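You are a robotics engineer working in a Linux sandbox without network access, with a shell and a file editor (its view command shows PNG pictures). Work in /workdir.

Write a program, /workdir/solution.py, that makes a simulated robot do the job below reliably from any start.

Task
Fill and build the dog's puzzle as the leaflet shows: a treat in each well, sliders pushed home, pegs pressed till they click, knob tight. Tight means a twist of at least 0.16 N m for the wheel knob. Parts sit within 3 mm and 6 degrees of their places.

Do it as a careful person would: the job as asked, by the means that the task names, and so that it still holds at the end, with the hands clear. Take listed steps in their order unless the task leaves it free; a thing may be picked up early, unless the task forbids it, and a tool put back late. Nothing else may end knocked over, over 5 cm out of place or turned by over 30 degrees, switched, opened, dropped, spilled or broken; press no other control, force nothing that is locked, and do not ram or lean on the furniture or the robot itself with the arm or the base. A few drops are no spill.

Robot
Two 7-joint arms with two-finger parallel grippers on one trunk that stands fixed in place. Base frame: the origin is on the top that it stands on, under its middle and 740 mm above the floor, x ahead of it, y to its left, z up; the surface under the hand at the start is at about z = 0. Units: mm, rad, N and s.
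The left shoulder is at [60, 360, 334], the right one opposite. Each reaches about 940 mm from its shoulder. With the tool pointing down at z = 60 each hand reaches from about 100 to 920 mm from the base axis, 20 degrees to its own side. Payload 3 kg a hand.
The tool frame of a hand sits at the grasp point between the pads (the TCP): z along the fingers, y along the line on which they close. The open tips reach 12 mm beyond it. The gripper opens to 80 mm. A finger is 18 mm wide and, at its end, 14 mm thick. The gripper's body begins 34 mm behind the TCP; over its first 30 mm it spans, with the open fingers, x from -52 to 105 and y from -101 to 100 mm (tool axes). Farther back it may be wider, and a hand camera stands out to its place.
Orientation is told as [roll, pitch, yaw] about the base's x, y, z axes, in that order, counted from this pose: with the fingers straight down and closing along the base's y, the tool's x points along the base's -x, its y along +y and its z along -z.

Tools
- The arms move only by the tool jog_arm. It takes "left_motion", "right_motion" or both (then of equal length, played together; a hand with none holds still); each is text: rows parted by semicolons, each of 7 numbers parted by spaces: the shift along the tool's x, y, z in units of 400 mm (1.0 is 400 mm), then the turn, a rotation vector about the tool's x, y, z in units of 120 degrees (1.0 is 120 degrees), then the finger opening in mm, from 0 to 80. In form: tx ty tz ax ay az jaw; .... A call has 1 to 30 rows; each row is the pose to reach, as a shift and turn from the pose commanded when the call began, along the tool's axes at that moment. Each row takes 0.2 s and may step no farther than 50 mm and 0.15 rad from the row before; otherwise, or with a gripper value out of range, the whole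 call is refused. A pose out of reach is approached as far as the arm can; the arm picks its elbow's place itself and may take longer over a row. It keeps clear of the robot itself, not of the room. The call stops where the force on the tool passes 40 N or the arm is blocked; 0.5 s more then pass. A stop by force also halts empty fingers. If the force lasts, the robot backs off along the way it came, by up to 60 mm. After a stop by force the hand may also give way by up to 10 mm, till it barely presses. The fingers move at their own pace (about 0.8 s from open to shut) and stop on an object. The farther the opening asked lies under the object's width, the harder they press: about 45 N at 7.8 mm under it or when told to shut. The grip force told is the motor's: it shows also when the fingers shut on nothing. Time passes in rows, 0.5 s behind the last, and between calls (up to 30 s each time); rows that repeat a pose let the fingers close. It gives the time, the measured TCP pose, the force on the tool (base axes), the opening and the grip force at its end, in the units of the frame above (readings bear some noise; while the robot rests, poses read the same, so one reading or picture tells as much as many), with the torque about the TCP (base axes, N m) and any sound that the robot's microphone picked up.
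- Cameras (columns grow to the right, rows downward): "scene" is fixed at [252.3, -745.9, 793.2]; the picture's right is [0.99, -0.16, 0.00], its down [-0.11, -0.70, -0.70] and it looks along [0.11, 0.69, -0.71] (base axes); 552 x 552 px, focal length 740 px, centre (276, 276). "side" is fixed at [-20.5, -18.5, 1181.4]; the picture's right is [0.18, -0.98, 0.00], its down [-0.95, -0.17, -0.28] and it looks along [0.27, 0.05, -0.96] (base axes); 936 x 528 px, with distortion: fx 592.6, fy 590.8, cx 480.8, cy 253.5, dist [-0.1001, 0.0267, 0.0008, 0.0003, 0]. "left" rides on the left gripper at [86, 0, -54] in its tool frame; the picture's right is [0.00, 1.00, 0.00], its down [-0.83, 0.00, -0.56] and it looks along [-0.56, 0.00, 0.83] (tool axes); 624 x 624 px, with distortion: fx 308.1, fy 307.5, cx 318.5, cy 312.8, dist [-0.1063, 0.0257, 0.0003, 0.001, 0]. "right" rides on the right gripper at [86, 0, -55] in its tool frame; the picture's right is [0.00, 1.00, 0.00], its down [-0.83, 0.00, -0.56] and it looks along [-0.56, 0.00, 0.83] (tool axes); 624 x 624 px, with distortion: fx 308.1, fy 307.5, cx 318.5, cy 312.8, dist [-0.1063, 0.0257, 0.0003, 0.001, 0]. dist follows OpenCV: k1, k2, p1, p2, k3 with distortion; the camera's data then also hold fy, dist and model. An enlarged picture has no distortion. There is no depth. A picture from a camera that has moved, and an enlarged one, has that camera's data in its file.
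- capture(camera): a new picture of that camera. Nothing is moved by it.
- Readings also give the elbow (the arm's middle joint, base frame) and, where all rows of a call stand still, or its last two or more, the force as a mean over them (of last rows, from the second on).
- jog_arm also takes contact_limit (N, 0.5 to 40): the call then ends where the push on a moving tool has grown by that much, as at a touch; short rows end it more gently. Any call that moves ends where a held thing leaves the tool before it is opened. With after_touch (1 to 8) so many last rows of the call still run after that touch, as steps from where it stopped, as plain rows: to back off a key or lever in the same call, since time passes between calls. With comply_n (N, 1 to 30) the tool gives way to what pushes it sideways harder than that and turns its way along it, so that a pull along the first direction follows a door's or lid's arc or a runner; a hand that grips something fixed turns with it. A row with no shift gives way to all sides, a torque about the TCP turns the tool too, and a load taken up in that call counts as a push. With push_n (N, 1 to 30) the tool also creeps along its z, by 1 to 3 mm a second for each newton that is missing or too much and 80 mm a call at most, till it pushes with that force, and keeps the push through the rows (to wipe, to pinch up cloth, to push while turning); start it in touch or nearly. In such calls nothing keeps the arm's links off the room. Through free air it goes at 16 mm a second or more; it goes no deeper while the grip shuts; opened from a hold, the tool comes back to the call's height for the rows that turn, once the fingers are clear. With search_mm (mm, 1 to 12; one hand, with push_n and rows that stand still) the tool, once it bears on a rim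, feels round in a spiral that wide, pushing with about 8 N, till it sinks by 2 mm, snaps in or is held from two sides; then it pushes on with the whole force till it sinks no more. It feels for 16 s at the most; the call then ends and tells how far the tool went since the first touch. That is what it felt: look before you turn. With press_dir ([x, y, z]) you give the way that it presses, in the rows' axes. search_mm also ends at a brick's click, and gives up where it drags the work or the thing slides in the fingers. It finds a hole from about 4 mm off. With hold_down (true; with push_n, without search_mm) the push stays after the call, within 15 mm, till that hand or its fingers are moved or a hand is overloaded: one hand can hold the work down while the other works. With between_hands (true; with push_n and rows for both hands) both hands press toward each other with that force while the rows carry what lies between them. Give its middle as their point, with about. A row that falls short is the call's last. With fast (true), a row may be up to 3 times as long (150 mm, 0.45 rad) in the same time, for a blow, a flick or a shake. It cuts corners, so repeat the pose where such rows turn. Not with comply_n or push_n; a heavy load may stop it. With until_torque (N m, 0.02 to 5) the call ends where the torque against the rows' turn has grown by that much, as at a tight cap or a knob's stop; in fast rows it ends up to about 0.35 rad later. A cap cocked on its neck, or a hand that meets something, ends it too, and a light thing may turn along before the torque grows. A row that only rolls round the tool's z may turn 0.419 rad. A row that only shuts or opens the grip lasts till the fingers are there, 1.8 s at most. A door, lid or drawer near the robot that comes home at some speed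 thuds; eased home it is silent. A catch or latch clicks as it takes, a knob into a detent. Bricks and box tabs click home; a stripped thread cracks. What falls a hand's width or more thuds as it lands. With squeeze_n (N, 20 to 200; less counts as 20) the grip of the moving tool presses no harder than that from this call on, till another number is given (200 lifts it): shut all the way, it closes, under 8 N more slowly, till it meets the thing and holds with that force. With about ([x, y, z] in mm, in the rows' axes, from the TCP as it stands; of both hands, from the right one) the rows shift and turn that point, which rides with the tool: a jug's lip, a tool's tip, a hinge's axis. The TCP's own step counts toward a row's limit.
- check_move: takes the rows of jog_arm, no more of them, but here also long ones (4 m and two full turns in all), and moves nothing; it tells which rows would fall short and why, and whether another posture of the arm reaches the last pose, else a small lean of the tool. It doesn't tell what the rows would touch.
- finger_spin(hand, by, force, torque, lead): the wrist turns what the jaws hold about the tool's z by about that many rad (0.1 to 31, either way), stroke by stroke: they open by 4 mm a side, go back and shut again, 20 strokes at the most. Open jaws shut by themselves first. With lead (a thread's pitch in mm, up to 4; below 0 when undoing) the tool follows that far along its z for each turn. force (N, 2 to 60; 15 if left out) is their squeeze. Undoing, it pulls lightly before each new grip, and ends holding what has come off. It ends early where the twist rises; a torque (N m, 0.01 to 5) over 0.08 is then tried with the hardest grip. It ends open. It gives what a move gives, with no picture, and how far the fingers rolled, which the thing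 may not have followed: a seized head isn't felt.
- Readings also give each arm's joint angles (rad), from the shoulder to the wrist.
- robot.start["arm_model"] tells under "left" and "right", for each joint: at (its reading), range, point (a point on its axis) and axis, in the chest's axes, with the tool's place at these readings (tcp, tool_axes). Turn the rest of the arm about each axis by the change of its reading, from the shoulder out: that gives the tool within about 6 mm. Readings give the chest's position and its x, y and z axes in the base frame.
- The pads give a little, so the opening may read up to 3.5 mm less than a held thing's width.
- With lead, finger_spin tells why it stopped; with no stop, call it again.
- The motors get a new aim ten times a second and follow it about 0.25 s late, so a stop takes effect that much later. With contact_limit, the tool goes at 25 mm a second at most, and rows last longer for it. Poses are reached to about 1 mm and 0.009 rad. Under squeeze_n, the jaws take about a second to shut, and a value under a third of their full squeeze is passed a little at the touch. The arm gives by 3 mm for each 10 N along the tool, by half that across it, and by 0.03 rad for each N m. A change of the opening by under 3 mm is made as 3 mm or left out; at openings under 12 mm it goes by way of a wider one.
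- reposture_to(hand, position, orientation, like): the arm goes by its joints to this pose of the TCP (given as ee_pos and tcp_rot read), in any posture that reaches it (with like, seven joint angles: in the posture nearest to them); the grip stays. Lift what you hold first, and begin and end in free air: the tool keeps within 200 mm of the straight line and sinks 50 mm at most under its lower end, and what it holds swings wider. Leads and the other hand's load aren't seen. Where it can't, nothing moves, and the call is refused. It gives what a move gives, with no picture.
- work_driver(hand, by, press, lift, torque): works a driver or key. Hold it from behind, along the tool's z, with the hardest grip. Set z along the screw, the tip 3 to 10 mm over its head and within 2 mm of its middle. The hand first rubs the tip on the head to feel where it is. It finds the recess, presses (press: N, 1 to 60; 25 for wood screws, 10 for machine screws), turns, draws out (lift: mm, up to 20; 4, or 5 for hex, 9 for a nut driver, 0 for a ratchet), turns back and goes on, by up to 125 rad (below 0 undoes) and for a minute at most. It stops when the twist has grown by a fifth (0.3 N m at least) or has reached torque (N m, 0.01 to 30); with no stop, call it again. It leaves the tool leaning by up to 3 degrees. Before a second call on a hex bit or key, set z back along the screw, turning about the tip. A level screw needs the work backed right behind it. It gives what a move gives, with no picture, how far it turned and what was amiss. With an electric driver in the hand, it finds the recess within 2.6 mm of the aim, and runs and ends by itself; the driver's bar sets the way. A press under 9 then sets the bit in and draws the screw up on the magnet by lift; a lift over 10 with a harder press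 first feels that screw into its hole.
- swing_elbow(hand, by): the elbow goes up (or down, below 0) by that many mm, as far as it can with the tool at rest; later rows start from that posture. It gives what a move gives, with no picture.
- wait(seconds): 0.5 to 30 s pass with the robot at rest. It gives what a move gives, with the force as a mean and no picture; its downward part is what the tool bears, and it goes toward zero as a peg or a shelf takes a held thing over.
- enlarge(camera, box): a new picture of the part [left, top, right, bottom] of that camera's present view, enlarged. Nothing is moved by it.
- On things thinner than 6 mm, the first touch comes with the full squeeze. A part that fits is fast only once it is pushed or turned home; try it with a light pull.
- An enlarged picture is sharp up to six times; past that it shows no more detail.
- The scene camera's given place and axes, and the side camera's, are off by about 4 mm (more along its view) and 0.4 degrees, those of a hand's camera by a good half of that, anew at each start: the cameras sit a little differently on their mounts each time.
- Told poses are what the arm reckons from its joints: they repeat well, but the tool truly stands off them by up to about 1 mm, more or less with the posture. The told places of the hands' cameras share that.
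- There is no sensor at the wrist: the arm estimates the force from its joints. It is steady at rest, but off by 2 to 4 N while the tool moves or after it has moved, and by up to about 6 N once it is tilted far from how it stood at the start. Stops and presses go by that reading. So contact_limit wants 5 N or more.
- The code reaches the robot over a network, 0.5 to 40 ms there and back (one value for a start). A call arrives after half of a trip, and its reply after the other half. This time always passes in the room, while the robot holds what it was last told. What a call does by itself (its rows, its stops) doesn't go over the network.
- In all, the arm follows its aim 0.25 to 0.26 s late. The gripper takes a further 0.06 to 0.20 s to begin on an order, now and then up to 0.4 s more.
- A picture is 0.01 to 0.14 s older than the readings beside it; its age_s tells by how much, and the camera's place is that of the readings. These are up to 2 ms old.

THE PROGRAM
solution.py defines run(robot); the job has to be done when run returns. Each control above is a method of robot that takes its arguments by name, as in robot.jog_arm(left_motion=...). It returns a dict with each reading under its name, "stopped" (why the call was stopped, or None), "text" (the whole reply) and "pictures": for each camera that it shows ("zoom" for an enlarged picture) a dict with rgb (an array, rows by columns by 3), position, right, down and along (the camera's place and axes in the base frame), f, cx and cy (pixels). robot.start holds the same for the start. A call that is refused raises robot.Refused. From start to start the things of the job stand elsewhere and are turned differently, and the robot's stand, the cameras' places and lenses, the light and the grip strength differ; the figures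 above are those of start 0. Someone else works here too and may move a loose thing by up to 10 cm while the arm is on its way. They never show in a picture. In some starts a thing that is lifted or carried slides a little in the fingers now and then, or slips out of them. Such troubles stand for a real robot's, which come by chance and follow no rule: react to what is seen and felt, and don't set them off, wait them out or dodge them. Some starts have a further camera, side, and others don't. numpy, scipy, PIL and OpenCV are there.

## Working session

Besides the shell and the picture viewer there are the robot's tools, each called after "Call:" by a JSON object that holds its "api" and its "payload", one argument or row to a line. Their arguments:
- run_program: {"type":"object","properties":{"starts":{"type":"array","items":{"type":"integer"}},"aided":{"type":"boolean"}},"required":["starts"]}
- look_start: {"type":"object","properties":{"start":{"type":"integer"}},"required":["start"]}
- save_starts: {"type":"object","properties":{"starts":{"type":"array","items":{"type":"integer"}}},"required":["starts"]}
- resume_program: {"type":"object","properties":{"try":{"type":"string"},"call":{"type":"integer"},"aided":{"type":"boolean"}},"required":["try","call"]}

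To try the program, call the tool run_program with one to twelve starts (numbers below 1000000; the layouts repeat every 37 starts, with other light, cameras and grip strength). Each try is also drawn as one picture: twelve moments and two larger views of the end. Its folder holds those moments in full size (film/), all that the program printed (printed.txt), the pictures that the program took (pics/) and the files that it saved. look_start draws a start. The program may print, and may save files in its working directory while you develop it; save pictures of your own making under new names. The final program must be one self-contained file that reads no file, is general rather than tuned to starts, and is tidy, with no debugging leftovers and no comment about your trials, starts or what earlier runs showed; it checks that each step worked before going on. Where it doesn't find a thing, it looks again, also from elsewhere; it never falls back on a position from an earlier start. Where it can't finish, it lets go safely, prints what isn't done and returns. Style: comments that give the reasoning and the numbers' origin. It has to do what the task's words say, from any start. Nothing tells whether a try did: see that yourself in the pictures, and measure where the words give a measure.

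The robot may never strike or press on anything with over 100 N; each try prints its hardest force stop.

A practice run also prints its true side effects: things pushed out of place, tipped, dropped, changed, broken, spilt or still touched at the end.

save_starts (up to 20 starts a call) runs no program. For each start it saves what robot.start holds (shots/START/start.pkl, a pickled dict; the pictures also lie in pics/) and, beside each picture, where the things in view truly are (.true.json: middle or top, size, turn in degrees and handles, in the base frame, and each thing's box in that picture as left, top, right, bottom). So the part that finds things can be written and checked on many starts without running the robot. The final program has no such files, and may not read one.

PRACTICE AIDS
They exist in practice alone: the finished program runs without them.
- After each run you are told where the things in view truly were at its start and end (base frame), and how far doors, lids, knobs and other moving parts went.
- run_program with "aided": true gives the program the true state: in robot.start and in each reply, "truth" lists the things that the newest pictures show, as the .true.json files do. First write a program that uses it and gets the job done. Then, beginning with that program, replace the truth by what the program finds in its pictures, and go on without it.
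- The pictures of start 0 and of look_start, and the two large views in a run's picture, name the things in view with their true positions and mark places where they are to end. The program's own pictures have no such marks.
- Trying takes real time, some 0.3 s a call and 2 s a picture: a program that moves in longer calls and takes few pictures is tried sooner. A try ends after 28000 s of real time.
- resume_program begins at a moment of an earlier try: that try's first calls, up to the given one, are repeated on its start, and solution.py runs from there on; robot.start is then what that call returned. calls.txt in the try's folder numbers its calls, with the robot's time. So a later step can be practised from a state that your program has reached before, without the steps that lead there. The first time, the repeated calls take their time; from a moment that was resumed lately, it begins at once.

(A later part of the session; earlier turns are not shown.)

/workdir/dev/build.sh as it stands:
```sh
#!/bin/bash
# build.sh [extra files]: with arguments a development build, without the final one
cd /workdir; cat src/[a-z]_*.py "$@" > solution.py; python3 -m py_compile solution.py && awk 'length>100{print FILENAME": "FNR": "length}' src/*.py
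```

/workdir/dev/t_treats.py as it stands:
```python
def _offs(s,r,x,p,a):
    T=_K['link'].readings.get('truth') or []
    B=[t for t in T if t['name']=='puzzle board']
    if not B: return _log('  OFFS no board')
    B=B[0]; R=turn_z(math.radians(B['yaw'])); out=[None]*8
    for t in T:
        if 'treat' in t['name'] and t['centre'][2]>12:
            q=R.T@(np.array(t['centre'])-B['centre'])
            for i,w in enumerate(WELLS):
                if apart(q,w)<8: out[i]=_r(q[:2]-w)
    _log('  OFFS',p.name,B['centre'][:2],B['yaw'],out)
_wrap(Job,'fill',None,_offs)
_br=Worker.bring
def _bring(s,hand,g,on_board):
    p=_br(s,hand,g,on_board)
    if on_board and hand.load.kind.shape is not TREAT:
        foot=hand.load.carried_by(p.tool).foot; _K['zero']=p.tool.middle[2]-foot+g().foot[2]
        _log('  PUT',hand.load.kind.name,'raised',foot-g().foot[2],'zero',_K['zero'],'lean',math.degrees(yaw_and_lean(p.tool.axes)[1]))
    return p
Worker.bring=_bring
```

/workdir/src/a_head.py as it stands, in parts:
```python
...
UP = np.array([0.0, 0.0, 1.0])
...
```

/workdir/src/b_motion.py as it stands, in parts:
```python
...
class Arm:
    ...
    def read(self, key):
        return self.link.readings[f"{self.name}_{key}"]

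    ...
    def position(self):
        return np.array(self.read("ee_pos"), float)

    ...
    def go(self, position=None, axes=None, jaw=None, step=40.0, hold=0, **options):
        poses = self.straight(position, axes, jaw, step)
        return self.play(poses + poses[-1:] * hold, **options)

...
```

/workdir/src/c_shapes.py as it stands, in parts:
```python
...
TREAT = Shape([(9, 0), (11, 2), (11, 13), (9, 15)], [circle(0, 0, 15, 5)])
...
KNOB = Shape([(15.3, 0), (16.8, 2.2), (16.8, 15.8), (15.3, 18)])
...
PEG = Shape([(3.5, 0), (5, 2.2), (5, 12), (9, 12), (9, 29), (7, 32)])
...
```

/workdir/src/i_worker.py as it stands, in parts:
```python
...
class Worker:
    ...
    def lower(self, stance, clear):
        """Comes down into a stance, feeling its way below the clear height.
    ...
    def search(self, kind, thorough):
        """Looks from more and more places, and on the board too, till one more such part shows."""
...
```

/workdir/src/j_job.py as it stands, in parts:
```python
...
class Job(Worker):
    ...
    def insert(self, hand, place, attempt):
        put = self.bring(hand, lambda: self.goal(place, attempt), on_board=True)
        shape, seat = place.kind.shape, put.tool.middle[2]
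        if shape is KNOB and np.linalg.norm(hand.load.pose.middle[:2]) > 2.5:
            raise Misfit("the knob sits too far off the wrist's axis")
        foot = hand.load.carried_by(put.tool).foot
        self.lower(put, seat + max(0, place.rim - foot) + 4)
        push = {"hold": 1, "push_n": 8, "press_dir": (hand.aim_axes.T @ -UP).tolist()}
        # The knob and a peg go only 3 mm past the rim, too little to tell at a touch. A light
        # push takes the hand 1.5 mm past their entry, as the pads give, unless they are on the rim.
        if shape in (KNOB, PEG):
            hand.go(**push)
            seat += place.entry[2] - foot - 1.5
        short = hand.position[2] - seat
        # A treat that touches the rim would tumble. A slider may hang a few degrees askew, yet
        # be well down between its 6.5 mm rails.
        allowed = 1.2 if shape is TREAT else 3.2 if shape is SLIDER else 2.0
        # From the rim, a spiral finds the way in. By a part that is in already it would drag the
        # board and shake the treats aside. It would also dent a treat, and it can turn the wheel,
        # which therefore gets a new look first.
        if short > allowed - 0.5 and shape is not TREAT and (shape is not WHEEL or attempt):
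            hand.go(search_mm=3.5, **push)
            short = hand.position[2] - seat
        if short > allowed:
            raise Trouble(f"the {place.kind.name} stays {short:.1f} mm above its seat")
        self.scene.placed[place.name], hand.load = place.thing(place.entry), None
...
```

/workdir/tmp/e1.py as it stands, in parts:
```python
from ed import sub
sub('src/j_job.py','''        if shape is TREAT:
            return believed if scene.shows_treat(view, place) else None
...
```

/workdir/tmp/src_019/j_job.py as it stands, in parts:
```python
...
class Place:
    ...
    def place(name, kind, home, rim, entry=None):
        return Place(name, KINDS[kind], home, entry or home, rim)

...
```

```bash
cd /workdir; for d in runs/051_* runs/052_*; do python3 - $d <<'E'
import sys
L=[l.split() for l in open(sys.argv[1]+'/calls.txt')]
T=[float(l[1]) for l in L]
out=[]
for i in range(1,len(L)):
    if L[i][3]=='jog_arm' and L[i-1][3]=='jog_arm' and L[i-2][3]=='jog_arm' and T[i]-T[i-1]>3.8: out.append((L[i][0],round(T[i]),round(T[i]-T[i-1],1)))
print(sys.argv[1],T[-1],out)
E
done
```

```text
runs/051_start1014 675.6 [('272', 441, 17.3), ('282', 453, 4.8), ('317', 491, 4.9), ('360', 540, 7.8), ('411', 597, 12.6)]
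runs/051_start1015 690.6 [('293', 457, 4.9), ('324', 486, 4.9), ('363', 534, 7.2), ('426', 608, 9.5)]
runs/051_start1016 835.5 [('420', 574, 5.1), ('430', 584, 4.9), ('460', 618, 4.9), ('561', 726, 9.1)]
runs/051_start1017 708.1 [('301', 463, 4.9), ('332', 494, 4.9), ('391', 553, 7.4), ('440', 605, 8.2)]
runs/051_start1018 716.8 [('270', 253, 4.7), ('317', 487, 4.9), ('342', 518, 11.0), ('352', 529, 5.3), ('393', 576, 8.2), ('451', 639, 5.3)]
runs/051_start1019 825.7 [('317', 349, 6.3), ('366', 570, 4.8), ('388', 591, 4.2), ('398', 602, 4.9), ('446', 668, 10.1), ('523', 742, 4.9)]
runs/051_start1020 661.3 [('271', 234, 5.0), ('317', 450, 4.9), ('367', 489, 4.9), ('388', 516, 9.0), ('459', 591, 6.4)]
runs/051_start1021 717.3 [('336', 494, 4.9), ('367', 527, 5.0), ('388', 557, 8.4), ('446', 634, 12.7), ('447', 639, 5.6)]
runs/052_start1022 730.5 [('349', 466, 4.5), ('359', 477, 5.0), ('400', 522, 4.9), ('422', 550, 5.8), ('475', 612, 9.3)]
runs/052_start1023 727.6 [('255', 242, 6.8), ('332', 512, 5.0), ('377', 566, 5.0), ('454', 651, 8.7)]
runs/052_start1024 749.0 [('331', 456, 4.9), ('362', 486, 4.9), ('419', 543, 7.6), ('492', 627, 6.9), ('525', 663, 5.2), ('534', 674, 5.1), ('553', 693, 5.1)]
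runs/052_start1025 642.1 [('225', 204, 7.9), ('247', 228, 6.4), ('291', 448, 4.9), ('320', 478, 4.9), ('359', 519, 4.8)]
runs/052_start1026 861.3 [('321', 309, 6.1), ('377', 535, 4.5), ('387', 546, 4.9), ('410', 590, 17.5), ('420', 602, 5.0), ('463', 654, 8.1), ('573', 755, 7.1), ('642', 834, 17.0)]
runs/052_start1027 673.8 [('260', 224, 4.9), ('304', 436, 4.9), ('333', 465, 4.9), ('376', 520, 9.6), ('426', 584, 17.0)]
runs/052_start1028 688.9 [('338', 446, 4.9), ('360', 477, 9.9), ('372', 489, 4.7), ('437', 566, 6.8)]
runs/052_start1029 705.2 [('246', 229, 6.3), ('292', 442, 5.0), ('323', 477, 4.9), ('367', 530, 7.3), ('441', 616, 8.6), ('500', 665, 4.7)]
```

```bash
cd /workdir; for f in runs/050_*/log.txt; do echo $f; grep -E "====|search_mm|push_n|PUT" $f | grep -vE "==== treat" | grep -B3 -E "search_mm" | cut -c1-330; done; sed -n 1,75p src/h_plan.py
```

```text
runs/050_start1006/log.txt
[ 223.5]   PUT collar raised 0.0 zero 67.43 lean -0.0
[ 228.7] ==== knob attempt 0 call 199
[ 239.2]   PUT knob raised -0.0 zero 87.0 lean -0.0
[ 247.1]       call jog_arm left {'search_mm': 3.5, 'push_n': 8, 'press_dir': [-9.204005552511686e-21, -9.816544006565267e-20, 1.0]} the left tool went since the first touch: [-0.6, -0.2, -2.3] | stopped in row 2 (left hand): it sank and bears again, or is held from two sides; the commanded pose is now the measured one at [423.2
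--
[ 531.4]   PUT peg raised 0.0 zero 56.24 lean 62.22
[ 547.1] ==== second peg attempt 0 call 330
[ 576.1]   PUT peg raised 0.72 zero 55.27 lean 61.89
[ 587.2]       call jog_arm right {'search_mm': 3.5, 'push_n': 8, 'press_dir': [-0.8820068844647196, -1.6053947642898303e-18, 0.47123651785153325]} the right tool went since the first touch: [0.8, 0.9, -3.3] | stopped in row 2 (right hand): it sank and bears again, or is held from two sides; the commanded pose is now the measure
runs/050_start379/log.txt
[ 235.6]   PUT collar raised 0.0 zero 69.48 lean 15.0
[ 241.6] ==== knob attempt 0 call 205
[ 273.8]   PUT knob raised 0.0 zero 88.7 lean -0.0
[ 283.6]       call jog_arm right {'search_mm': 3.5, 'push_n': 8, 'press_dir': [2.6394802864399e-21, -2.2272007517105822e-20, 0.9999999999999998]} the right tool went since the first touch: [-0.3, 0.9, -2.9] | stopped in row 2 (right hand): it sank and bears again, or is held from two sides; the commanded pose is now the measure
[ 476.6] ==== first slider attempt 0 call 255
[ 485.9]   PUT slider raised 0.0 zero 53.92 lean -0.0
[ 506.1]       call jog_arm right {'search_mm': 3.5, 'push_n': 8, 'press_dir': [1.447000849376935e-20, 0.0019999986666669337, 0.9999980000006666]} the right tool went since the first touch: [-1.6, -0.4, 0.0] at [443.2, 205.4, 53.8] F [-7.7, 2.8, 5.0] q3 0.02
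--
[ 533.0]   PUT slider raised -0.0 zero 56.53 lean 50.0
[ 552.7] ==== first peg attempt 0 call 308
[ 583.5]   PUT peg raised 0.69 zero 56.43 lean -48.0
[ 595.2]       call jog_arm left {'search_mm': 3.5, 'push_n': 8, 'press_dir': [0.7431448254773937, -2.3001202525473807e-17, 0.6691306063588586]} the left tool went since the first touch: [0.8, -1.1, -3.2] | stopped in row 2 (left hand): it sank and bears again, or is held from two sides; the commanded pose is now the measured on
[ 608.5] ==== second peg attempt 0 call 354
[ 635.0]   PUT peg raised 0.0 zero 58.58 lean -40.0
[ 645.3]       call jog_arm left {'search_mm': 3.5, 'push_n': 8, 'press_dir': [0.6442176872376911, 0.005353851587620172, 0.764823448727416]} the left tool went since the first touch: [-1.7, 2.3, -2.9] | stopped in row 2 (left hand): it sank and bears again, or is held from two sides; the commanded pose is now the measured one at
runs/050_start383/log.txt
[ 246.0]       call jog_arm left {'push_n': 8, 'press_dir': [0.0, 0.0, 1.0]} head pan, tilt: [-0.194, 1.101] at [456.6, -143.7, 87.0] F [-3.0, 3.4, 8.5] q3 -0.06
[ 428.4] ==== first slider attempt 0 call 241
[ 441.4]   PUT slider raised -0.0 zero 55.15 lean 30.0
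[ 447.5]       call jog_arm left {'search_mm': 3.5, 'push_n': 8, 'press_dir': [-0.4994813555186419, 0.0043316051331761226, 0.8663138072813054]} the left tool went since the first touch: [0.2, 1.8, -6.8] | head pan, tilt: [-0.194, 1.101] | stopped in row 2 (left hand): it sank and bears again, or is held from two sides; the comma
--
[ 563.2] ==== second peg attempt 0 call 356
[ 598.6]   PUT peg raised -0.0 zero 57.42 lean -39.89
[ 602.6]       call jog_arm right {'push_n': 8, 'press_dir': [0.6412542362469029, -3.967766253508094e-18, 0.7673284853929258]} head pan, tilt: [-0.194, 1.101] at [421.1, -270.4, 57.7] F [-1.0, -1.0, 5.6] q3 0.12
[ 610.9]       call jog_arm right {'search_mm': 3.5, 'push_n': 8, 'press_dir': [0.6412542362469029, -3.967766253508094e-18, 0.7673284853929258]} the right tool went since the first touch: [0.3, -3.0, -2.0] | head pan, tilt: [-0.194, 1.101] | stopped in row 2 (right hand): it sank and bears again, or is held from two sides; the c
runs/050_start396/log.txt
[ 235.4] ==== knob attempt 0 call 211
[ 248.6]   PUT knob raised 0.0 zero 87.82 lean -0.0
[ 252.4]       call jog_arm left {'push_n': 8, 'press_dir': [0.002999995500002024, -2.7199515877982787e-20, 0.999995500003375]}  at [449.1, -24.5, 89.0] F [-3.2, 0.3, 8.8] q3 0.69
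[ 257.1]       call jog_arm left {'search_mm': 3.5, 'push_n': 8, 'press_dir': [0.002999995500002024, -2.7199515877982787e-20, 0.999995500003375]} the left tool went since the first touch: [0.1, 0.3, -2.3] | stopped in row 2 (left hand): it sank and bears again, or is held from two sides; the commanded pose is now the measured on
--
[ 481.9]   PUT slider raised -0.0 zero 59.31 lean 30.0
[ 498.9] ==== first peg attempt 0 call 297
[ 548.1]   PUT peg raised 0.47 zero 55.51 lean 62.0
[ 560.8]       call jog_arm left {'search_mm': 3.5, 'push_n': 8, 'press_dir': [-0.8861639858462727, -0.0013901132020260902, 0.4633696772279484]} the left tool went since the first touch: [-1.4, 2.5, -2.1] | stopped in row 2 (left hand): it sank and bears again, or is held from two sides; the commanded pose is now the measured on
[ 573.8] ==== second peg attempt 0 call 348
[ 613.1]   PUT peg raised 0.0 zero 56.88 lean 62.23
[ 625.4]       call jog_arm right {'search_mm': 3.5, 'push_n': 8, 'press_dir': [-0.8843034144368692, 0.001867645827286335, 0.4669089666245004]} the right tool went since the first touch: [-0.7, -1.9, -3.8] | stopped in row 2 (right hand): it sank and bears again, or is held from two sides; the commanded pose is now the measured 
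runs/050_start398/log.txt
[ 208.7]   PUT wheel raised 0.0 zero 50.92 lean -0.0
[ 214.3] ==== collar attempt 0 call 200
[ 224.4]   PUT collar raised -0.0 zero 69.33 lean 50.0
[ 233.6]       call jog_arm left {'search_mm': 3.5, 'push_n': 8, 'press_dir': [-0.7649733813008374, -0.004508396453338304, 0.6440461165650977]} the left tool went since the first touch: [-0.5, 0.8, -0.1] | stopped in row 2 (left hand): it sank and bears again, or is held from two sides; the commanded pose is now the measured one
[ 235.4] ==== knob attempt 0 call 217
[ 246.3]   PUT knob raised 0.0 zero 87.44 lean -0.0
[ 250.8]       call jog_arm left {'push_n': 8, 'press_dir': [-0.006999942833473393, -0.0039998913340033625, 0.999967500306707]}  at [440.5, -139.4, 88.7] F [-1.7, 5.4, 10.7] q3 -0.07
[ 255.2]       call jog_arm left {'search_mm': 3.5, 'push_n': 8, 'press_dir': [-0.006999942833473393, -0.0039998913340033625, 0.999967500306707]} the left tool went since the first touch: [-0.3, 0.6, -2.2] | stopped in row 2 (left hand): it sank and bears again, or is held from two sides; the commanded pose is now the measured o
[ 440.8] ==== first slider attempt 0 call 250
[ 449.7]   PUT slider raised 0.0 zero 53.52 lean -0.0
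[ 455.9]       call jog_arm left {'search_mm': 3.5, 'push_n': 8, 'press_dir': [-0.003999989333341868, -0.001999982666698934, 0.9999900000273336]} the left tool went since the first touch: [-0.1, 1.1, -6.8] | stopped in row 2 (left hand): it sank and bears again, or is held from two sides; the commanded pose is now the measured o
--
[ 479.4]   PUT slider raised -0.0 zero 53.43 lean -0.0
[ 496.1] ==== first peg attempt 0 call 303
[ 534.2]   PUT peg raised -0.0 zero 57.4 lean -47.93
[ 545.0]       call jog_arm left {'search_mm': 3.5, 'push_n': 8, 'press_dir': [0.7422689560892942, -8.063483169106785e-18, 0.6701020794073909]} the left tool went since the first touch: [0.3, -0.7, -1.3] | stopped in row 2 (left hand): it sank and bears again, or is held from two sides; the commanded pose is now the measured one
[ 559.0] ==== second peg attempt 0 call 350
[ 594.8]   PUT peg raised 0.24 zero 57.14 lean -40.23
[ 615.6]       call jog_arm right {'search_mm': 3.5, 'push_n': 8, 'press_dir': [0.6457460821575255, -1.2690054410359385e-18, 0.7635522230851051]} the right tool went since the first touch: [2.7, -3.1, -3.9] at [399.6, -266.1, 55.9] F [9.7, 1.2, 6.7] q3 0.41
runs/050_start751/log.txt
[ 459.5] ==== first slider attempt 0 call 240
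[ 473.3] ==== first slider attempt 1 call 245
[ 494.4]   PUT slider raised 0.0 zero 57.01 lean 42.0
[ 501.9]       call jog_arm right {'search_mm': 3.5, 'push_n': 8, 'press_dir': [-0.6728096269199371, 0.0029592547355080153, 0.7398097381998066]} the right tool went since the first touch: [-1.6, -1.7, -6.6] | stopped in row 2 (right hand): it sank and bears again, or is held from two sides; the commanded pose is now the measured
--
[ 570.5]   PUT slider raised 0.0 zero 54.24 lean -0.0
[ 588.5] ==== first peg attempt 0 call 328
[ 603.0]   PUT peg raised 1.27 zero 56.11 lean -40.0
[ 613.6]       call jog_arm right {'search_mm': 3.5, 'push_n': 8, 'press_dir': [0.642787609686539, 1.0056454039901706e-17, 0.7660444431189782]} the right tool went since the first touch: [1.0, -0.1, -2.7] | stopped in row 2 (right hand): it sank and bears again, or is held from two sides; the commanded pose is now the measured o
[ 634.7] ==== second peg attempt 0 call 359
[ 668.4]   PUT peg raised -0.0 zero 57.31 lean -48.0
[ 679.5]       call jog_arm right {'search_mm': 3.5, 'push_n': 8, 'press_dir': [0.7433067059233837, -3.688895187411606e-17, 0.6689507761631858]} the right tool went since the first touch: [0.1, 0.5, -3.0] | stopped in row 2 (right hand): it sank and bears again, or is held from two sides; the commanded pose is now the measured o
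# ---------------------------------------------------------------------------------------------
# The hand, and choosing how it takes and puts a thing
# ---------------------------------------------------------------------------------------------

def spread(low, high):
    """Values 6 mm apart at most, so that not even the post slips between a hand's points."""
    return np.linspace(low, high, math.ceil((high - low) / 6) + 1)


# Points on the gripper (tool axes), from its stated span and the heights at which it meets the
# table when leaning: palm, flanks, the box on its back, the camera with its stem, the wrist.
HAND_BODY = np.vstack([
    box(spread(-22, 22), spread(-101, 101), (-34,)),
    box((-28, 28), spread(-101, 101), (-48,)),
    box((-32, 32), spread(-101, 101)[::2], (-64, -100)),
    box(spread(-52, -32), spread(-50, 50), (-48,)),
    box((-52,), spread(-50, 50)[::2], (-64, -100)),
    box(spread(34, 70), (-9, 0, 9), (-68,)),
    *(box((x,), spread(-21, 21), (z,)) for x, z in
      ((73, -68), (79, -64), (85, -60), (91, -56), (98, -52), (105, -62), (112, -75))),
    *(circle(0, 0, z, radius)[0] for z, radius in ((-130, 55), (-180, 62), (-240, 62))),
])


def finger_points(width, opening):
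    """Points all over where the fingers pass between this width and this opening."""
    ys = spread(width / 2, opening / 2 + 14)
    side = np.vstack([box(spread(-9, 9), ys, (12,)), box((-9, 9), ys, (6, 0, -9)),
                      *(box(spread(-11, 11), ys + out, (z,)) for z, out in ((-16, 7), (-25, 12)))])
    return np.vstack([side, side * [1, -1, 1]])


class Hand(Arm):
    """An arm with its camera and what it holds."""

    def __init__(self, link, name):
        super().__init__(link, name)
        self.side = np.sign(self.chain.shoulder[1])
        self.seat = self.wood = None  # the camera's place on the tool, and its tone for the table
        self.load = None  # a Thing in the tool's frame
        self.width = 0.0  # of the load, where it is gripped
        self.parked = False

    @property
    def tool(self):
        return Pose(self.position, self.axes)

    @property
    def carried(self):
        return self.load.carried_by(self.tool)

    @property
    def eye(self):
        return self.tool.to_base(self.seat)

    def covers(self):
        return self.carried.bodies() if self.load else []

    def play(self, poses, touching=False, **options):
        reply = super().play(poses, touching, **options)
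        if self.load and (self.gap < 5 or "left the tool" in reply["text"]):
            name, self.load = self.load.kind.name, None
            raise Trouble(f"the {name} slipped out of the fingers")
        return reply

    def spin(self, angle, torque):
        """Turns the knob along its thread. Gives the angle turned, and whether it got stiff."""
        reply = self.call("finger_spin", by=angle, force=15, torque=torque,
                          lead=math.copysign(KNOB_PITCH, angle))
        self.jaw = min(80, self.gap)
        rolled = re.search(r"fingers rolled: (-?[\d.]+)", reply["text"])
        return float(rolled[1]) if rolled else 0.0, "twist" in (reply["stopped"] or "")

    def developed(self, picture):
        view = View(picture, self.tool, self.gap, self.seat)
```

```bash
cd /workdir; for f in runs/04[2-9]_*/log.txt runs/050_*/log.txt; do python3 - $f <<'E'
import sys,re
L=open(sys.argv[1]).read().split('\n'); cur=None; out=[]
put=False
for i,l in enumerate(L):
    m=re.search(r'==== (.*) attempt (\d+)',l)
    if m: cur=m.group(1); put=False
    if cur and ('slider' in cur or 'collar' in cur or cur=='wheel'):
        if '  load ' in l: put=True; last=l
        if 'set_down' in l: cur=cur+'SD'
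        if ' lower ' in l and put:
            put=False
            e=re.search(r'err (\[.*?\]) F (\[.*?\])',l)
            sp=any('search_mm' in x for x in L[i:i+3])
            out.append(f"{cur.split()[-1][:2]}{'D' if 'SD' in cur else ''} {eval(e.group(1))[2]:.1f}{'*' if sp else ''}")
print(sys.argv[1].split('/')[1],' | '.join(out))
E
done; grep -n "PLACES = " -B32 -A14 src/*.py | cut -d- -f3- | cut -c1-120
```

```text
042_start379 wh 0.1 | co 20.2* | sl 0.5 | sl 7.0*
042_start751 wh -0.0 | co 0.2 | sl 0.3 | slD 4.1 | slD 0.3
042_start759 wh 0.5 | co -0.2 | sl -0.0 | sl -0.2
042_start762 wh 0.3 | co -0.1 | sl 7.3* | sl 0.3
042_start764 wh 0.0 | co 19.7* | sl 8.9* | sl 6.6*
042_start765 wh 0.2 | co 0.3 | sl 6.6* | sl -0.2
042_start772 wh 0.3 | co 0.1 | sl 6.8* | sl 7.2*
042_start775 wh 0.3 | co 0.1 | sl 0.0 | sl 0.6
043_start759 
044_start759 wh 0.8 | co 0.3 | sl 0.5 | sl -0.1
044_start788 wh 0.9 | co 0.2 | sl 7.0* | slD -0.2 | slD 7.0*
044_start789 wh 0.2 | co 0.2 | sl 6.0* | sl 0.2
044_start790 wh 0.6 | co 0.6 | sl 0.6 | sl 0.9
044_start795 wh -0.0 | co 0.2 | sl 1.1 | sl 4.0*
044_start800 wh 0.4 | co -0.1 | sl 5.6* | sl 6.9*
044_start806 wh 0.2 | co 0.1 | sl 0.6 | sl 6.1* | sl 13.1* | sl -0.3
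044_start813 wh 42.4 | wh 0.6 | co 0.3 | sl -0.1 | sl -0.1
045_start789 
048_start1001 wh 0.3 | co 0.3 | sl 6.3* | sl 0.0
048_start1008 wh 0.7 | co 20.1* | sl 0.4 | sl 0.3
048_start1012 wh 0.3 | co 18.8* | sl 0.6 | sl 0.5
049_start1008 
050_start1006 wh 0.5 | co 0.2 | sl 0.1 | sl 0.3
050_start379 wh 0.3 | co 0.2 | sl 6.2* | sl -0.0
050_start383 wh 0.5 | co 0.2 | sl 7.2* | sl 0.1
050_start396 wh 0.5 | co 0.4 | sl 0.1 | sl 0.2
050_start398 wh 42.0 | wh 0.3 | co 19.2* | sl 6.6* | sl -0.3
050_start751 wh -0.4 | co -0.4 | sl 6.3* | slD 0.2 | slD -0.0
    home: tuple
    entry: tuple  # where the hand lets it go, to be screwed, pushed or pressed home from there
    rim: float  # the height at which it may first touch something on its way down

    def thing(self, foot):
        return Thing(self.kind, self.kind.resting(foot, np.eye(3), foot[2]))


def leaflet_places():
    """In the leaflet's order. The wheel's window lies over the far well, along the board's y."""
    def place(name, kind, home, rim, entry=None):
        return Place(name, KINDS[kind], home, entry or home, rim)

    lips, sides = 41.0, list(zip(("first", "second"), CHANNELS))
    stack = BOARD_TOP + np.cumsum([0, WHEEL.height, COLLAR.height])
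    return [
        *(place(f"treat {number}", "treat", (*well, WELL_FLOOR), lips)
          for number, well in enumerate(WELLS, 1)),
        place("wheel", "wheel", (*POST, stack[0]), POST_TOP),
        place("collar", "collar", (*POST, stack[1]), POST_TOP),
        place("knob", "knob", (*POST, stack[2]), POST_TOP, (*POST, 70.5)),  # the thread's start
        # A slider drops in where the channel has no lips, short of the peg's hole.
        *(place(f"{side} slider", "slider", (x, SLIDER_HOME, BOARD_TOP), lips, (x, -45, BOARD_TOP))
          for side, x in sides),
        # A peg's 12 mm shank goes in freely but for the last 5.6 mm.
        *(place(f"{side} peg", "peg", (x, PEG_HOLE, BOARD_TOP - 12), lips,
                (x, PEG_HOLE, BOARD_TOP - 6)) for side, x in sides),
        *(place(f"{colour} cone", f"{colour} cone", (*well, BOARD_TOP - 7), BOARD_TOP)
          for colour, well in CONE_WELLS.items()),
    ]


src/f_find.py:120:PLACES = leaflet_places()


def centroid(mask):
    moments = cv2.moments(mask, True)
    return np.array([moments["m10"], moments["m01"]]) / max(moments["m00"], 1)


def patch_near(view, kind, guess):
    """The pixels of a kind's colours round the guess, following their middle a little way."""
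    scale, centre = view.scale(guess), view.project(guess)
    size = np.ones((max(1, round(scale)),) * 2, np.uint8)
    mask = cv2.morphologyEx(made_of(view.labels, *kind.materials), cv2.MORPH_OPEN, size)
    reach = np.linalg.norm(kind.shape.hull, axis=1).max() + 2
    for slack in (6, 3, 1):
```

```bash
cd /workdir; cp -r src src_bak_1320; python3 - <<'E'
p='src/j_job.py'; s=open(p).read()
a=s.index('        self.lower(put, seat + max(0, place.rim - foot) + 4)\n')
b=s.index('        # From the rim, a spiral finds the way in.')
new='''        short = self.lower(put, seat + max(0, place.rim - foot) + 4)
        # A treat that touches the rim would tumble. The knob and a peg go only 3 mm past the rim,
        # too little to tell at a touch. The others go 6.5 mm or more past it, so they are in even
        # if they hang askew or have slid down in the fingers.
        shallow = shape in (KNOB, PEG)
        allowed = 1.2 if shape is TREAT else 2.0 if shallow else 4.5
        # A light push slips a part off the rim's very edge. As the pads give, it takes the hand
        # 1.5 mm further than the part.
        push = {"hold": 1, "push_n": 8, "press_dir": (hand.aim_axes.T @ -UP).tolist()}
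        if shallow or (short > allowed - 0.5 and shape is not TREAT):
            hand.go(**push)
            seat += place.entry[2] - foot - 1.5
            short = hand.position[2] - seat
'''
s=s[:a]+new+s[b:]
open(p,'w').write(s)
E
grep -n "def insert" -A40 src/j_job.py; dev/build.sh dev/wrap.py dev/t_treats.py
```

```text
61:    def insert(self, hand, place, attempt):
62-        put = self.bring(hand, lambda: self.goal(place, attempt), on_board=True)
63-        shape, seat = place.kind.shape, put.tool.middle[2]
64-        if shape is KNOB and np.linalg.norm(hand.load.pose.middle[:2]) > 2.5:
65-            raise Misfit("the knob sits too far off the wrist's axis")
66-        foot = hand.load.carried_by(put.tool).foot
67-        short = self.lower(put, seat + max(0, place.rim - foot) + 4)
68-        # A treat that touches the rim would tumble. The knob and a peg go only 3 mm past the rim,
69-        # too little to tell at a touch. The others go 6.5 mm or more past it, so they are in even
70-        # if they hang askew or have slid down in the fingers.
71-        shallow = shape in (KNOB, PEG)
72-        allowed = 1.2 if shape is TREAT else 2.0 if shallow else 4.5
73-        # A light push slips a part off the rim's very edge. As the pads give, it takes the hand
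74-        # 1.5 mm further than the part.
75-        push = {"hold": 1, "push_n": 8, "press_dir": (hand.aim_axes.T @ -UP).tolist()}
76-        if shallow or (short > allowed - 0.5 and shape is not TREAT):
77-            hand.go(**push)
78-            seat += place.entry[2] - foot - 1.5
79-            short = hand.position[2] - seat
80-        # From the rim, a spiral finds the way in. By a part that is in already it would drag the
81-        # board and shake the treats aside. It would also dent a treat, and it can turn the wheel,
82-        # which therefore gets a new look first.
83-        if short > allowed - 0.5 and shape is not TREAT and (shape is not WHEEL or attempt):
84-            hand.go(search_mm=3.5, **push)
85-            short = hand.position[2] - seat
86-        if short > allowed:
87-            raise Trouble(f"the {place.kind.name} stays {short:.1f} mm above its seat")
88-        self.scene.placed[place.name], hand.load = place.thing(place.entry), None
89-        if shape is KNOB:  # half a turn makes the thread take before the fingers let go
90-            self.screwed = hand.spin(math.pi, KNOB_TORQUE)[0]
91-        elif shape in (WHEEL, COLLAR):
92-            self.fast.add(place.name)
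93-        self.let_go(put)
94-
95-    # Checking a part
96-
97-    def stands_proud(self, place):
98-        """Whether a peg or the knob has yet to go down; its height is open till then."""
99-        return self.scene.placed[place.name].foot > place.home[2] + 1
100-
101-    def likeliest(self, place, view):
```

Call:
{"api": "run_program", "payload": {
  "starts": [1024,1026,1014,379,398,1018],
  "aided": true
}}

```text
start 1024: the program ran to its end; ended at 713 s after 572 calls; force stops 1, the hardest at 40 N; side effects: none; picture: runs/053_start1024/film.png
truly, at the start (base frame, mm): puzzle board middle [241.0, -53.0, 37.0], turned 0.0 degrees; round dog treat middle [405.0, 346.0, 11.0], turned -108.0 degrees; round dog treat middle [436.0, 116.0, 8.0], turned -31.0 degrees; round dog treat middle [229.0, 91.0, 8.0], turned -15.0 degrees; round dog treat middle [177.0, 100.0, 8.0], turned 40.0 degrees; round dog treat middle [338.0, 270.0, 16.0], turned -173.0 degrees; round dog treat middle [602.0, 211.0, 8.0], turned -65.0 degrees; round dog treat middle [620.0, 267.0, 8.0], turned -155.0 degrees; round dog treat middle [512.0, 446.0, 8.0], turned -172.0 degrees; window wheel middle [468.0, 215.0, 11.0], turned -90.0 degrees; wheel collar middle [489.0, 127.0, 5.0], turned 19.0 degrees; puzzle slider middle [499.0, -28.0, 14.0], turned -77.0 degrees; puzzle slider middle [524.0, -414.0, 14.0], turned 90.0 degrees; red cone middle [265.0, -392.0, 21.0], turned -19.0 degrees; yellow cone middle [500.0, -112.0, 21.0], turned 144.0 degrees; blue cone middle [179.0, -237.0, 21.0], turned -91.0 degrees
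truly, at the end (base frame, mm): puzzle board middle [241.0, -49.0, 37.0], turned 0.0 degrees; round dog treat middle [186.0, -113.0, 16.0], turned 123.0 degrees; round dog treat middle [267.0, -24.0, 16.0], turned -46.0 degrees; round dog treat middle [241.0, -113.0, 16.0], turned -31.0 degrees; round dog treat middle [359.0, 13.0, 16.0], turned -6.0 degrees; round dog treat middle [294.0, -112.0, 16.0], turned 171.0 degrees; round dog treat middle [121.0, 14.0, 16.0], turned 175.0 degrees; round dog treat middle [214.0, -23.0, 16.0], turned 129.0 degrees; round dog treat middle [241.0, 23.0, 16.0], turned 114.0 degrees; window wheel middle [241.0, -9.0, 42.0], turned 0.0 degrees; wheel collar middle [241.0, -9.0, 58.0], turned 35.0 degrees; puzzle slider middle [123.0, 14.0, 45.0], turned 179.0 degrees; puzzle slider middle [359.0, 13.0, 45.0], turned 180.0 degrees; red cone middle [186.0, -113.0, 45.0], turned -79.0 degrees; yellow cone middle [241.0, -113.0, 45.0], turned 130.0 degrees; blue cone middle [294.0, -113.0, 45.0], turned -91.0 degrees
The puzzle is filled and built.
 t 712.6

start 1026: the program ran to its end; ended at 755 s after 628 calls; force stops 1, the hardest at 40 N; side effects: none; picture: runs/053_start1026/film.png
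truly, at the start (base frame, mm): puzzle board middle [376.0, 66.0, 37.0], turned -89.0 degrees; round dog treat middle [413.0, 472.0, 8.0], turned 132.0 degrees; round dog treat middle [535.0, 508.0, 8.0], turned -80.0 degrees; round dog treat middle [241.0, 530.0, 8.0], turned 100.0 degrees; round dog treat middle [224.0, 251.0, 8.0], turned 59.0 degrees; round dog treat middle [145.0, 481.0, 8.0], turned 94.0 degrees; round dog treat middle [632.0, 401.0, 8.0], turned 109.0 degrees; round dog treat middle [223.0, 472.0, 8.0], turned 124.0 degrees; round dog treat middle [279.0, 402.0, 16.0], turned 144.0 degrees; window wheel middle [498.0, 342.0, 11.0], turned 87.0 degrees; wheel collar middle [482.0, 440.0, 5.0], turned 108.0 degrees; puzzle slider middle [217.0, -213.0, 14.0], turned -71.0 degrees; puzzle slider middle [190.0, -67.0, 14.0], turned 141.0 degrees; red cone middle [234.0, -367.0, 21.0], turned 22.0 degrees; yellow cone middle [302.0, -154.0, 21.0], turned -99.0 degrees; blue cone middle [492.0, -357.0, 21.0], turned 122.0 degrees
truly, at the end (base frame, mm): puzzle board middle [373.0, 69.0, 37.0], turned -89.0 degrees; round dog treat middle [396.0, 96.0, 16.0], turned 74.0 degrees; round dog treat middle [443.0, 71.0, 16.0], turned -109.0 degrees; round dog treat middle [433.0, 188.0, 16.0], turned 40.0 degrees; round dog treat middle [309.0, 69.0, 16.0], turned 29.0 degrees; round dog treat middle [399.0, 44.0, 16.0], turned -87.0 degrees; round dog treat middle [309.0, 121.0, 16.0], turned 2.0 degrees; round dog treat middle [437.0, -45.0, 16.0], turned 82.0 degrees; window wheel middle [413.0, 71.0, 42.0], turned -90.0 degrees; wheel collar middle [412.0, 70.0, 58.0], turned 49.0 degrees; puzzle slider middle [438.0, -47.0, 45.0], turned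 -89.0 degrees; puzzle slider middle [434.0, 189.0, 45.0], turned 91.0 degrees; red cone middle [309.0, 123.0, 45.0], turned -113.0 degrees; yellow cone middle [309.0, 68.0, 45.0], turned -68.0 degrees; blue cone middle [310.0, 15.0, 45.0], turned -72.0 degrees; wheel knob middle [413.0, 70.0, 72.0], turned -154.0 degrees
collar: the collar is no longer where it was seen
second peg: the peg stays 2.9 mm above its seat
blue cone: the blue cone slipped out of the fingers
blue cone: the blue cone slipped out of the fingers
The puzzle is filled and built.
 t 754.8

start 1014: the program ran to its end; ended at 717 s after 567 calls; force stops 1, the hardest at 40 N; side effects: none; picture: runs/053_start1014/film.png
truly, at the start (base frame, mm): puzzle board middle [381.0, -137.0, 37.0], turned -89.0 degrees; round dog treat middle [375.0, 136.0, 16.0], turned 127.0 degrees; round dog treat middle [438.0, 258.0, 8.0], turned -173.0 degrees; round dog treat middle [564.0, 45.0, 8.0], turned -114.0 degrees; round dog treat middle [139.0, 171.0, 8.0], turned 158.0 degrees; round dog treat middle [205.0, 57.0, 8.0], turned -65.0 degrees; round dog treat middle [193.0, -48.0, 8.0], turned 127.0 degrees; round dog treat middle [631.0, 122.0, 8.0], turned -139.0 degrees; round dog treat middle [114.0, 214.0, 8.0], turned 92.0 degrees; window wheel middle [472.0, 138.0, 11.0], turned 175.0 degrees; wheel collar middle [195.0, 10.0, 5.0], turned 161.0 degrees; puzzle slider middle [331.0, -352.0, 14.0], turned -105.0 degrees; puzzle slider middle [128.0, -168.0, 14.0], turned -94.0 degrees; red cone middle [559.0, -356.0, 21.0], turned -30.0 degrees; yellow cone middle [413.0, -465.0, 21.0], turned 128.0 degrees; blue cone middle [302.0, -534.0, 21.0], turned -162.0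 degrees
truly, at the end (base frame, mm): puzzle board middle [374.0, -137.0, 37.0], turned -90.0 degrees; round dog treat middle [437.0, -254.0, 16.0], turned 93.0 degrees; round dog treat middle [435.0, -19.0, 16.0], turned 153.0 degrees; round dog treat middle [399.0, -164.0, 16.0], turned -84.0 degrees; round dog treat middle [309.0, -137.0, 16.0], turned -35.0 degrees; round dog treat middle [311.0, -83.0, 16.0], turned -78.0 degrees; round dog treat middle [398.0, -110.0, 16.0], turned 139.0 degrees; round dog treat middle [444.0, -136.0, 16.0], turned -125.0 degrees; round dog treat middle [311.0, -192.0, 16.0], turned -102.0 degrees; window wheel middle [414.0, -136.0, 42.0], turned -89.0 degrees; wheel collar middle [414.0, -137.0, 58.0], turned 102.0 degrees; puzzle slider middle [438.0, -254.0, 45.0], turned -90.0 degrees; puzzle slider middle [436.0, -19.0, 45.0], turned -89.0 degrees; red cone middle [310.0, -83.0, 45.0], turned 15.0 degrees; yellow cone middle [310.0, -137.0, 45.0], turned 139.0 degrees; blue cone middle [311.0, -192.0, 45.0], turned -87.0 degrees
treat 7: the treat slipped out of the fingers
second peg: the peg is no longer where it was seen
The puzzle is filled and built.
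 t 716.7

start 379: the program ran to its end; ended at 705 s after 560 calls; force stops 0; side effects: none; picture: runs/053_start379/film.png
truly, at the start (base frame, mm): puzzle board middle [326.0, 163.0, 37.0], turned 179.0 degrees; round dog treat middle [281.0, 431.0, 16.0], turned -79.0 degrees; round dog treat middle [405.0, 619.0, 8.0], turned 10.0 degrees; round dog treat middle [393.0, 501.0, 8.0], turned -24.0 degrees; round dog treat middle [425.0, 705.0, 8.0], turned 89.0 degrees; round dog treat middle [561.0, 399.0, 8.0], turned 117.0 degrees; round dog treat middle [546.0, 286.0, 8.0], turned -52.0 degrees; round dog treat middle [595.0, 140.0, 8.0], turned 172.0 degrees; round dog treat middle [362.0, 387.0, 11.0], turned 176.0 degrees; window wheel middle [463.0, 415.0, 11.0], turned -93.0 degrees; wheel collar middle [555.0, 636.0, 5.0], turned 129.0 degrees; puzzle slider middle [382.0, -109.0, 14.0], turned 164.0 degrees; puzzle slider middle [172.0, -220.0, 14.0], turned 122.0 degrees; red cone middle [272.0, -136.0, 21.0], turned -176.0 degrees; yellow cone middle [232.0, -52.0, 21.0], turned -51.0 degrees; blue cone middle [320.0, -230.0, 21.0], turned 39.0 degrees
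truly, at the end (base frame, mm): puzzle board middle [326.0, 164.0, 37.0], turned 179.0 degrees; round dog treat middle [327.0, 227.0, 16.0], turned -109.0 degrees; round dog treat middle [324.0, 94.0, 16.0], turned -85.0 degrees; round dog treat middle [206.0, 104.0, 16.0], turned -70.0 degrees; round dog treat middle [352.0, 138.0, 16.0], turned 119.0 degrees; round dog treat middle [381.0, 227.0, 16.0], turned 116.0 degrees; round dog treat middle [442.0, 100.0, 16.0], turned -71.0 degrees; round dog treat middle [298.0, 141.0, 16.0], turned 170.0 degrees; round dog treat middle [273.0, 229.0, 16.0], turned -103.0 degrees; window wheel middle [325.0, 124.0, 42.0], turned 180.0 degrees; wheel collar middle [324.0, 125.0, 58.0], turned 70.0 degrees; puzzle slider middle [442.0, 99.0, 45.0], turned 179.0 degrees; puzzle slider middle [207.0, 104.0, 45.0], turned -1.0 degrees; red cone middle [381.0, 227.0, 45.0], turned -117.0 degrees; yellow cone middle [327.0, 228.0, 45.0], turned -52.0 degrees; blue cone middle [273.0, 229.0, 45.0], turned 23.0 degrees
The puzzle is filled and built.
 t 705.0

start 398: the program ran to its end; ended at 676 s after 551 calls; force stops 0; side effects: none; picture: runs/053_start398/film.png
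truly, at the start (base frame, mm): puzzle board middle [400.0, -139.0, 37.0], turned -90.0 degrees; round dog treat middle [434.0, 289.0, 8.0], turned 6.0 degrees; round dog treat middle [515.0, 314.0, 8.0], turned 9.0 degrees; round dog treat middle [294.0, 134.0, 16.0], turned -120.0 degrees; round dog treat middle [275.0, 67.0, 11.0], turned 180.0 degrees; round dog treat middle [529.0, 176.0, 8.0], turned -87.0 degrees; round dog treat middle [437.0, 243.0, 8.0], turned -129.0 degrees; round dog treat middle [550.0, -98.0, 8.0], turned 161.0 degrees; round dog treat middle [547.0, -145.0, 8.0], turned -138.0 degrees; window wheel middle [485.0, 91.0, 11.0], turned -92.0 degrees; wheel collar middle [122.0, 211.0, 5.0], turned -36.0 degrees; puzzle slider middle [214.0, -119.0, 14.0], turned -63.0 degrees; puzzle slider middle [241.0, -198.0, 14.0], turned 3.0 degrees; red cone middle [589.0, -478.0, 21.0], turned 34.0 degrees; yellow cone middle [651.0, -315.0, 21.0], turned 74.0 degrees; blue cone middle [222.0, -450.0, 21.0], turned 24.0 degrees
truly, at the end (base frame, mm): puzzle board middle [400.0, -140.0, 37.0], turned -90.0 degrees; round dog treat middle [462.0, -21.0, 16.0], turned -24.0 degrees; round dog treat middle [470.0, -140.0, 16.0], turned 5.0 degrees; round dog treat middle [462.0, -258.0, 16.0], turned -178.0 degrees; round dog treat middle [335.0, -194.0, 16.0], turned 88.0 degrees; round dog treat middle [424.0, -167.0, 16.0], turned -161.0 degrees; round dog treat middle [335.0, -139.0, 16.0], turned 147.0 degrees; round dog treat middle [336.0, -86.0, 16.0], turned -50.0 degrees; window wheel middle [440.0, -140.0, 42.0], turned -90.0 degrees; wheel collar middle [440.0, -140.0, 58.0], turned 10.0 degrees; puzzle slider middle [462.0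, -258.0, 45.0], turned -90.0 degrees; puzzle slider middle [463.0, -22.0, 45.0], turned 90.0 degrees; red cone middle [336.0, -86.0, 45.0], turned 79.0 degrees; yellow cone middle [336.0, -139.0, 45.0], turned -121.0 degrees; blue cone middle [336.0, -194.0, 45.0], turned 84.0 degrees; wheel knob middle [440.0, -140.0, 72.0], turned 14.0 degrees
The puzzle is filled and built.
 t 676.1

start 1018: the program ran to its end; ended at 733 s after 599 calls; force stops 0; side effects: none; picture: runs/053_start1018/film.png
truly, at the start (base frame, mm): puzzle board middle [382.0, 264.0, 37.0], turned -86.0 degrees; round dog treat middle [454.0, 685.0, 8.0], turned 26.0 degrees; round dog treat middle [124.0, 604.0, 8.0], turned -56.0 degrees; round dog treat middle [458.0, 606.0, 8.0], turned 60.0 degrees; round dog treat middle [97.0, 661.0, 8.0], turned 36.0 degrees; round dog treat middle [100.0, 476.0, 8.0], turned -97.0 degrees; round dog treat middle [564.0, 339.0, 8.0], turned 168.0 degrees; round dog treat middle [428.0, 501.0, 8.0], turned 90.0 degrees; round dog treat middle [516.0, 455.0, 8.0], turned 163.0 degrees; window wheel middle [555.0, 547.0, 11.0], turned -89.0 degrees; wheel collar middle [494.0, 756.0, 5.0], turned 140.0 degrees; puzzle slider middle [247.0, 6.0, 14.0], turned -174.0 degrees; puzzle slider middle [455.0, -102.0, 14.0], turned -34.0 degrees; red cone middle [550.0, -27.0, 21.0], turned -179.0 degrees; yellow cone middle [556.0, 178.0, 21.0], turned -23.0 degrees; blue cone middle [217.0, 137.0, 21.0], turned 20.0 degrees
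truly, at the end (base frame, mm): puzzle board middle [382.0, 263.0, 37.0], turned -87.0 degrees; round dog treat middle [452.0, 268.0, 16.0], turned -19.0 degrees; round dog treat middle [314.0, 313.0, 16.0], turned -174.0 degrees; round dog treat middle [436.0, 384.0, 16.0], turned 48.0 degrees; round dog treat middle [317.0, 259.0, 16.0], turned -24.0 degrees; round dog treat middle [321.0, 205.0, 16.0], turned -98.0 degrees; round dog treat middle [404.0, 290.0, 16.0], turned 152.0 degrees; round dog treat middle [451.0, 149.0, 16.0], turned 45.0 degrees; round dog treat middle [406.0, 239.0, 16.0], turned 120.0 degrees; window wheel middle [421.0, 265.0, 42.0], turned -87.0 degrees; wheel collar middle [421.0, 266.0, 58.0], turned 79.0 degrees; puzzle slider middle [437.0, 385.0, 45.0], turned -86.0 degrees; puzzle slider middle [452.0, 149.0, 45.0], turned -87.0 degrees; red cone middle [315.0, 313.0, 45.0], turned -59.0 degrees; yellow cone middle [318.0, 259.0, 45.0], turned 8.0 degrees; blue cone middle [321.0, 206.0, 45.0], turned 35.0 degrees
treat 3: the fingers stopped at 1 mm, not on the treat
collar: the collar is no longer where it was seen
The puzzle is filled and built.
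 t 733.3
```

```bash
cd /workdir; for f in runs/053_*/log.txt; do python3 - $f <<'E'
import sys,re
L=open(sys.argv[1]).read().split('\n'); cur=None; print(sys.argv[1].split('/')[1])
t=lambda l: float(l[1:7])
for i,l in enumerate(L):
    m=re.search(r'==== (.*) attempt (\d+)',l)
    if m: cur=m.group(1)
    if 'PUT' in l:
        zero=float(re.search(r'zero (\S+)',l).group(1)); out=[]; t0=None
        for x in L[i+1:i+12]:
            if '====' in x or 'inspect' in x or 'PUT' in x: break
            if ' lower ' in x: out.append('lower %.1f'%eval(re.search(r'err (\[.*?\])',x).group(1))[2]); t0=t(x)
            if 'push_n' in x:
                z=eval(re.findall(r' at (\[.*?\])',x)[-1])[2]; w=re.search(r'touch: (\[.*?\])',x)
                out.append(('SPIRAL' if 'search_mm' in x else 'push')+' %.1f (%.1fs)'%(z-zero+1.5,t(x)-t0)+(w.group(1) if w else '')); t0=t(x)
        if len(out)>1 or float(out[0].split()[1])>1.5 : print('   ',cur,' | '.join(out))
    if 'OFFS' in l and 'no board' not in l: last=l
    if 'stopped' in l and '40' in l and 'force' in l: print('      ',cur,l[:200])
offs=[l for l in L if 'OFFS' in l and 'no board' not in l]
import numpy as np
def mx(l):
    v=eval(l[l.index('[',l.index(']',l.index('[',10))):]); return [None if o is None else round(float(np.hypot(*o)),1) for o in v]
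a=[l for l in offs if 'treat 8' in l][-1]
print('  treats placed',mx(a),'end',mx(offs[-1]))
E
done
```

```text
053_start1014
    collar lower 18.8 | SPIRAL 0.9 (6.7s)[-2.1, 0.9, -0.2]
    knob lower 1.1 | SPIRAL 0.1 (6.7s)[-0.6, 0.4, -2.5]
    second slider lower 7.1 | SPIRAL 1.7 (4.0s)[-1.2, 0.7, -6.4]
    first peg lower 1.3 | SPIRAL 0.8 (7.9s)[-2.0, 0.6, -1.4]
    second peg lower 1.5 | SPIRAL -1.0 (17.6s)[-4.4, -3.5, -3.2]
       second peg [ 653.1]       call jog_arm left {} heard: snap | stopped in row 2 (left hand): the force on the tool passed its limit at 40 N (the readings are from after the stop); the commanded pose is now the mea
    yellow cone lower 4.6
  treats placed [1.0, 1.0, 1.2, 1.1, 2.1, 0.9, 1.5, 1.0] end [1.4, 0.5, 0.5, 1.0, 1.4, 1.0, 1.0, 1.4]
053_start1018
    knob lower 1.8 | push 3.2 (0.9s) | SPIRAL 0.6 (5.0s)[-1.0, -1.4, -2.6]
    first slider lower 7.5 | push 8.8 (0.9s) | SPIRAL 3.0 (3.3s)[-1.7, 0.4, -6.0]
    first peg lower 0.7 | SPIRAL -0.0 (7.7s)[1.5, -0.3, -3.3]
    second peg lower 0.9 | SPIRAL 0.5 (5.9s)[-0.1, 0.7, -0.7]
    yellow cone lower 3.7
  treats placed [1.4, 1.6, 2.5, 1.2, 1.2, 1.5, 1.3, 1.2] end [1.5, 1.5, 2.4, 1.7, 1.0, 1.4, 1.3, 0.7]
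053_start1024
    collar lower 19.3 | SPIRAL 1.4 (7.9s)[-0.5, -0.9, -0.1]
       knob [ 404.6]       call finger_spin left {'by': 7.5, 'force': 15, 'torque': 0.25, 'lead': 1.25} fingers rolled: 4.398 | strokes: 4 | stopped: the twist at the wrist rose to the torque asked for at [240.8,
    first slider lower 6.4 | SPIRAL 1.3 (5.1s)[-1.4, -0.4, -6.3]
       first slider [ 440.2]       call jog_arm left {'contact_limit': 8.0} stopped in row 3 (left hand): the force on the tool changed by as much as was asked; the commanded pose now lies on the row's line, as far along
    first peg lower 0.9 | SPIRAL -0.5 (7.7s)[1.4, -1.1, -1.8]
       first peg [ 562.6]       call jog_arm left {} heard: snap | stopped in row 2 (left hand): the force on the tool passed its limit at 40 N (the readings are from after the stop); the commanded pose is now the mea
    second peg lower 2.1 | push 3.6 (0.9s) | SPIRAL 0.4 (7.0s)[0.3, -1.9, -3.3]
    yellow cone lower 5.1
    blue cone lower 1.6
  treats placed [1.0, 1.5, 0.9, 2.0, 1.0, 0.0, 1.0, 1.4] end [1.0, 1.5, 0.9, 2.2, 0.0, 1.0, 0.0, 1.4]
053_start1026
    knob lower -1.1 | push 0.4 (0.9s)
    first slider lower 6.4 | push 7.8 (1.0s) | SPIRAL 1.0 (3.8s)[-0.4, -1.9, -6.7]
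    first peg lower 4.8 | SPIRAL 1.2 (9.2s)[0.8, -0.2, -3.6]
    second peg lower 7.7 | SPIRAL 2.9 (3.7s)[0.3, -1.2, -6.2]
    second peg lower 1.4 | push 2.1 (0.9s) | SPIRAL 1.5 (4.5s)[-2.1, 1.0, -0.6]
       yellow cone [ 689.9]       call jog_arm left {'contact_limit': 8.0} stopped in row 3 (left hand): the force on the tool passed its limit at 40 N (the readings are from after the stop); the commanded pose is now t
  treats placed [2.2, 1.0, 1.1, 0.1, 3.5, 0.9, 1.1, 0.1] end [1.3, 1.0, 1.8, 0.1, 2.9, 1.3, 1.1, 0.1]
053_start379
    collar lower 20.4 | SPIRAL 1.8 (7.5s)[-1.7, 1.6, -0.2]
    first slider lower 6.5
    second peg lower 1.6 | SPIRAL 0.5 (7.3s)[0.5, -0.3, -3.3]
  treats placed [1.0, 1.1, 1.0, 0.1, 0.1, 0.1, 0.9, 0.1] end [1.3, 1.1, 1.3, 0.9, 0.9, 0.1, 1.0, 0.1]
053_start398
    knob lower 1.6
    first slider lower 6.8 | push 8.0 (0.9s) | SPIRAL 1.7 (4.8s)[-1.8, 1.9, -6.4]
    first peg lower 1.8 | SPIRAL -0.3 (10.1s)[-1.0, 0.2, -4.1]
    second peg lower 3.1 | SPIRAL 0.5 (9.3s)[-1.8, -1.0, -3.7]
  treats placed [1.0, 0.5, 0.5, 1.0, 1.0, 1.4, 0.0, 0.0] end [1.0, 0.5, 0.5, 1.0, 0.0, 0.0, 1.4, 1.0]
```

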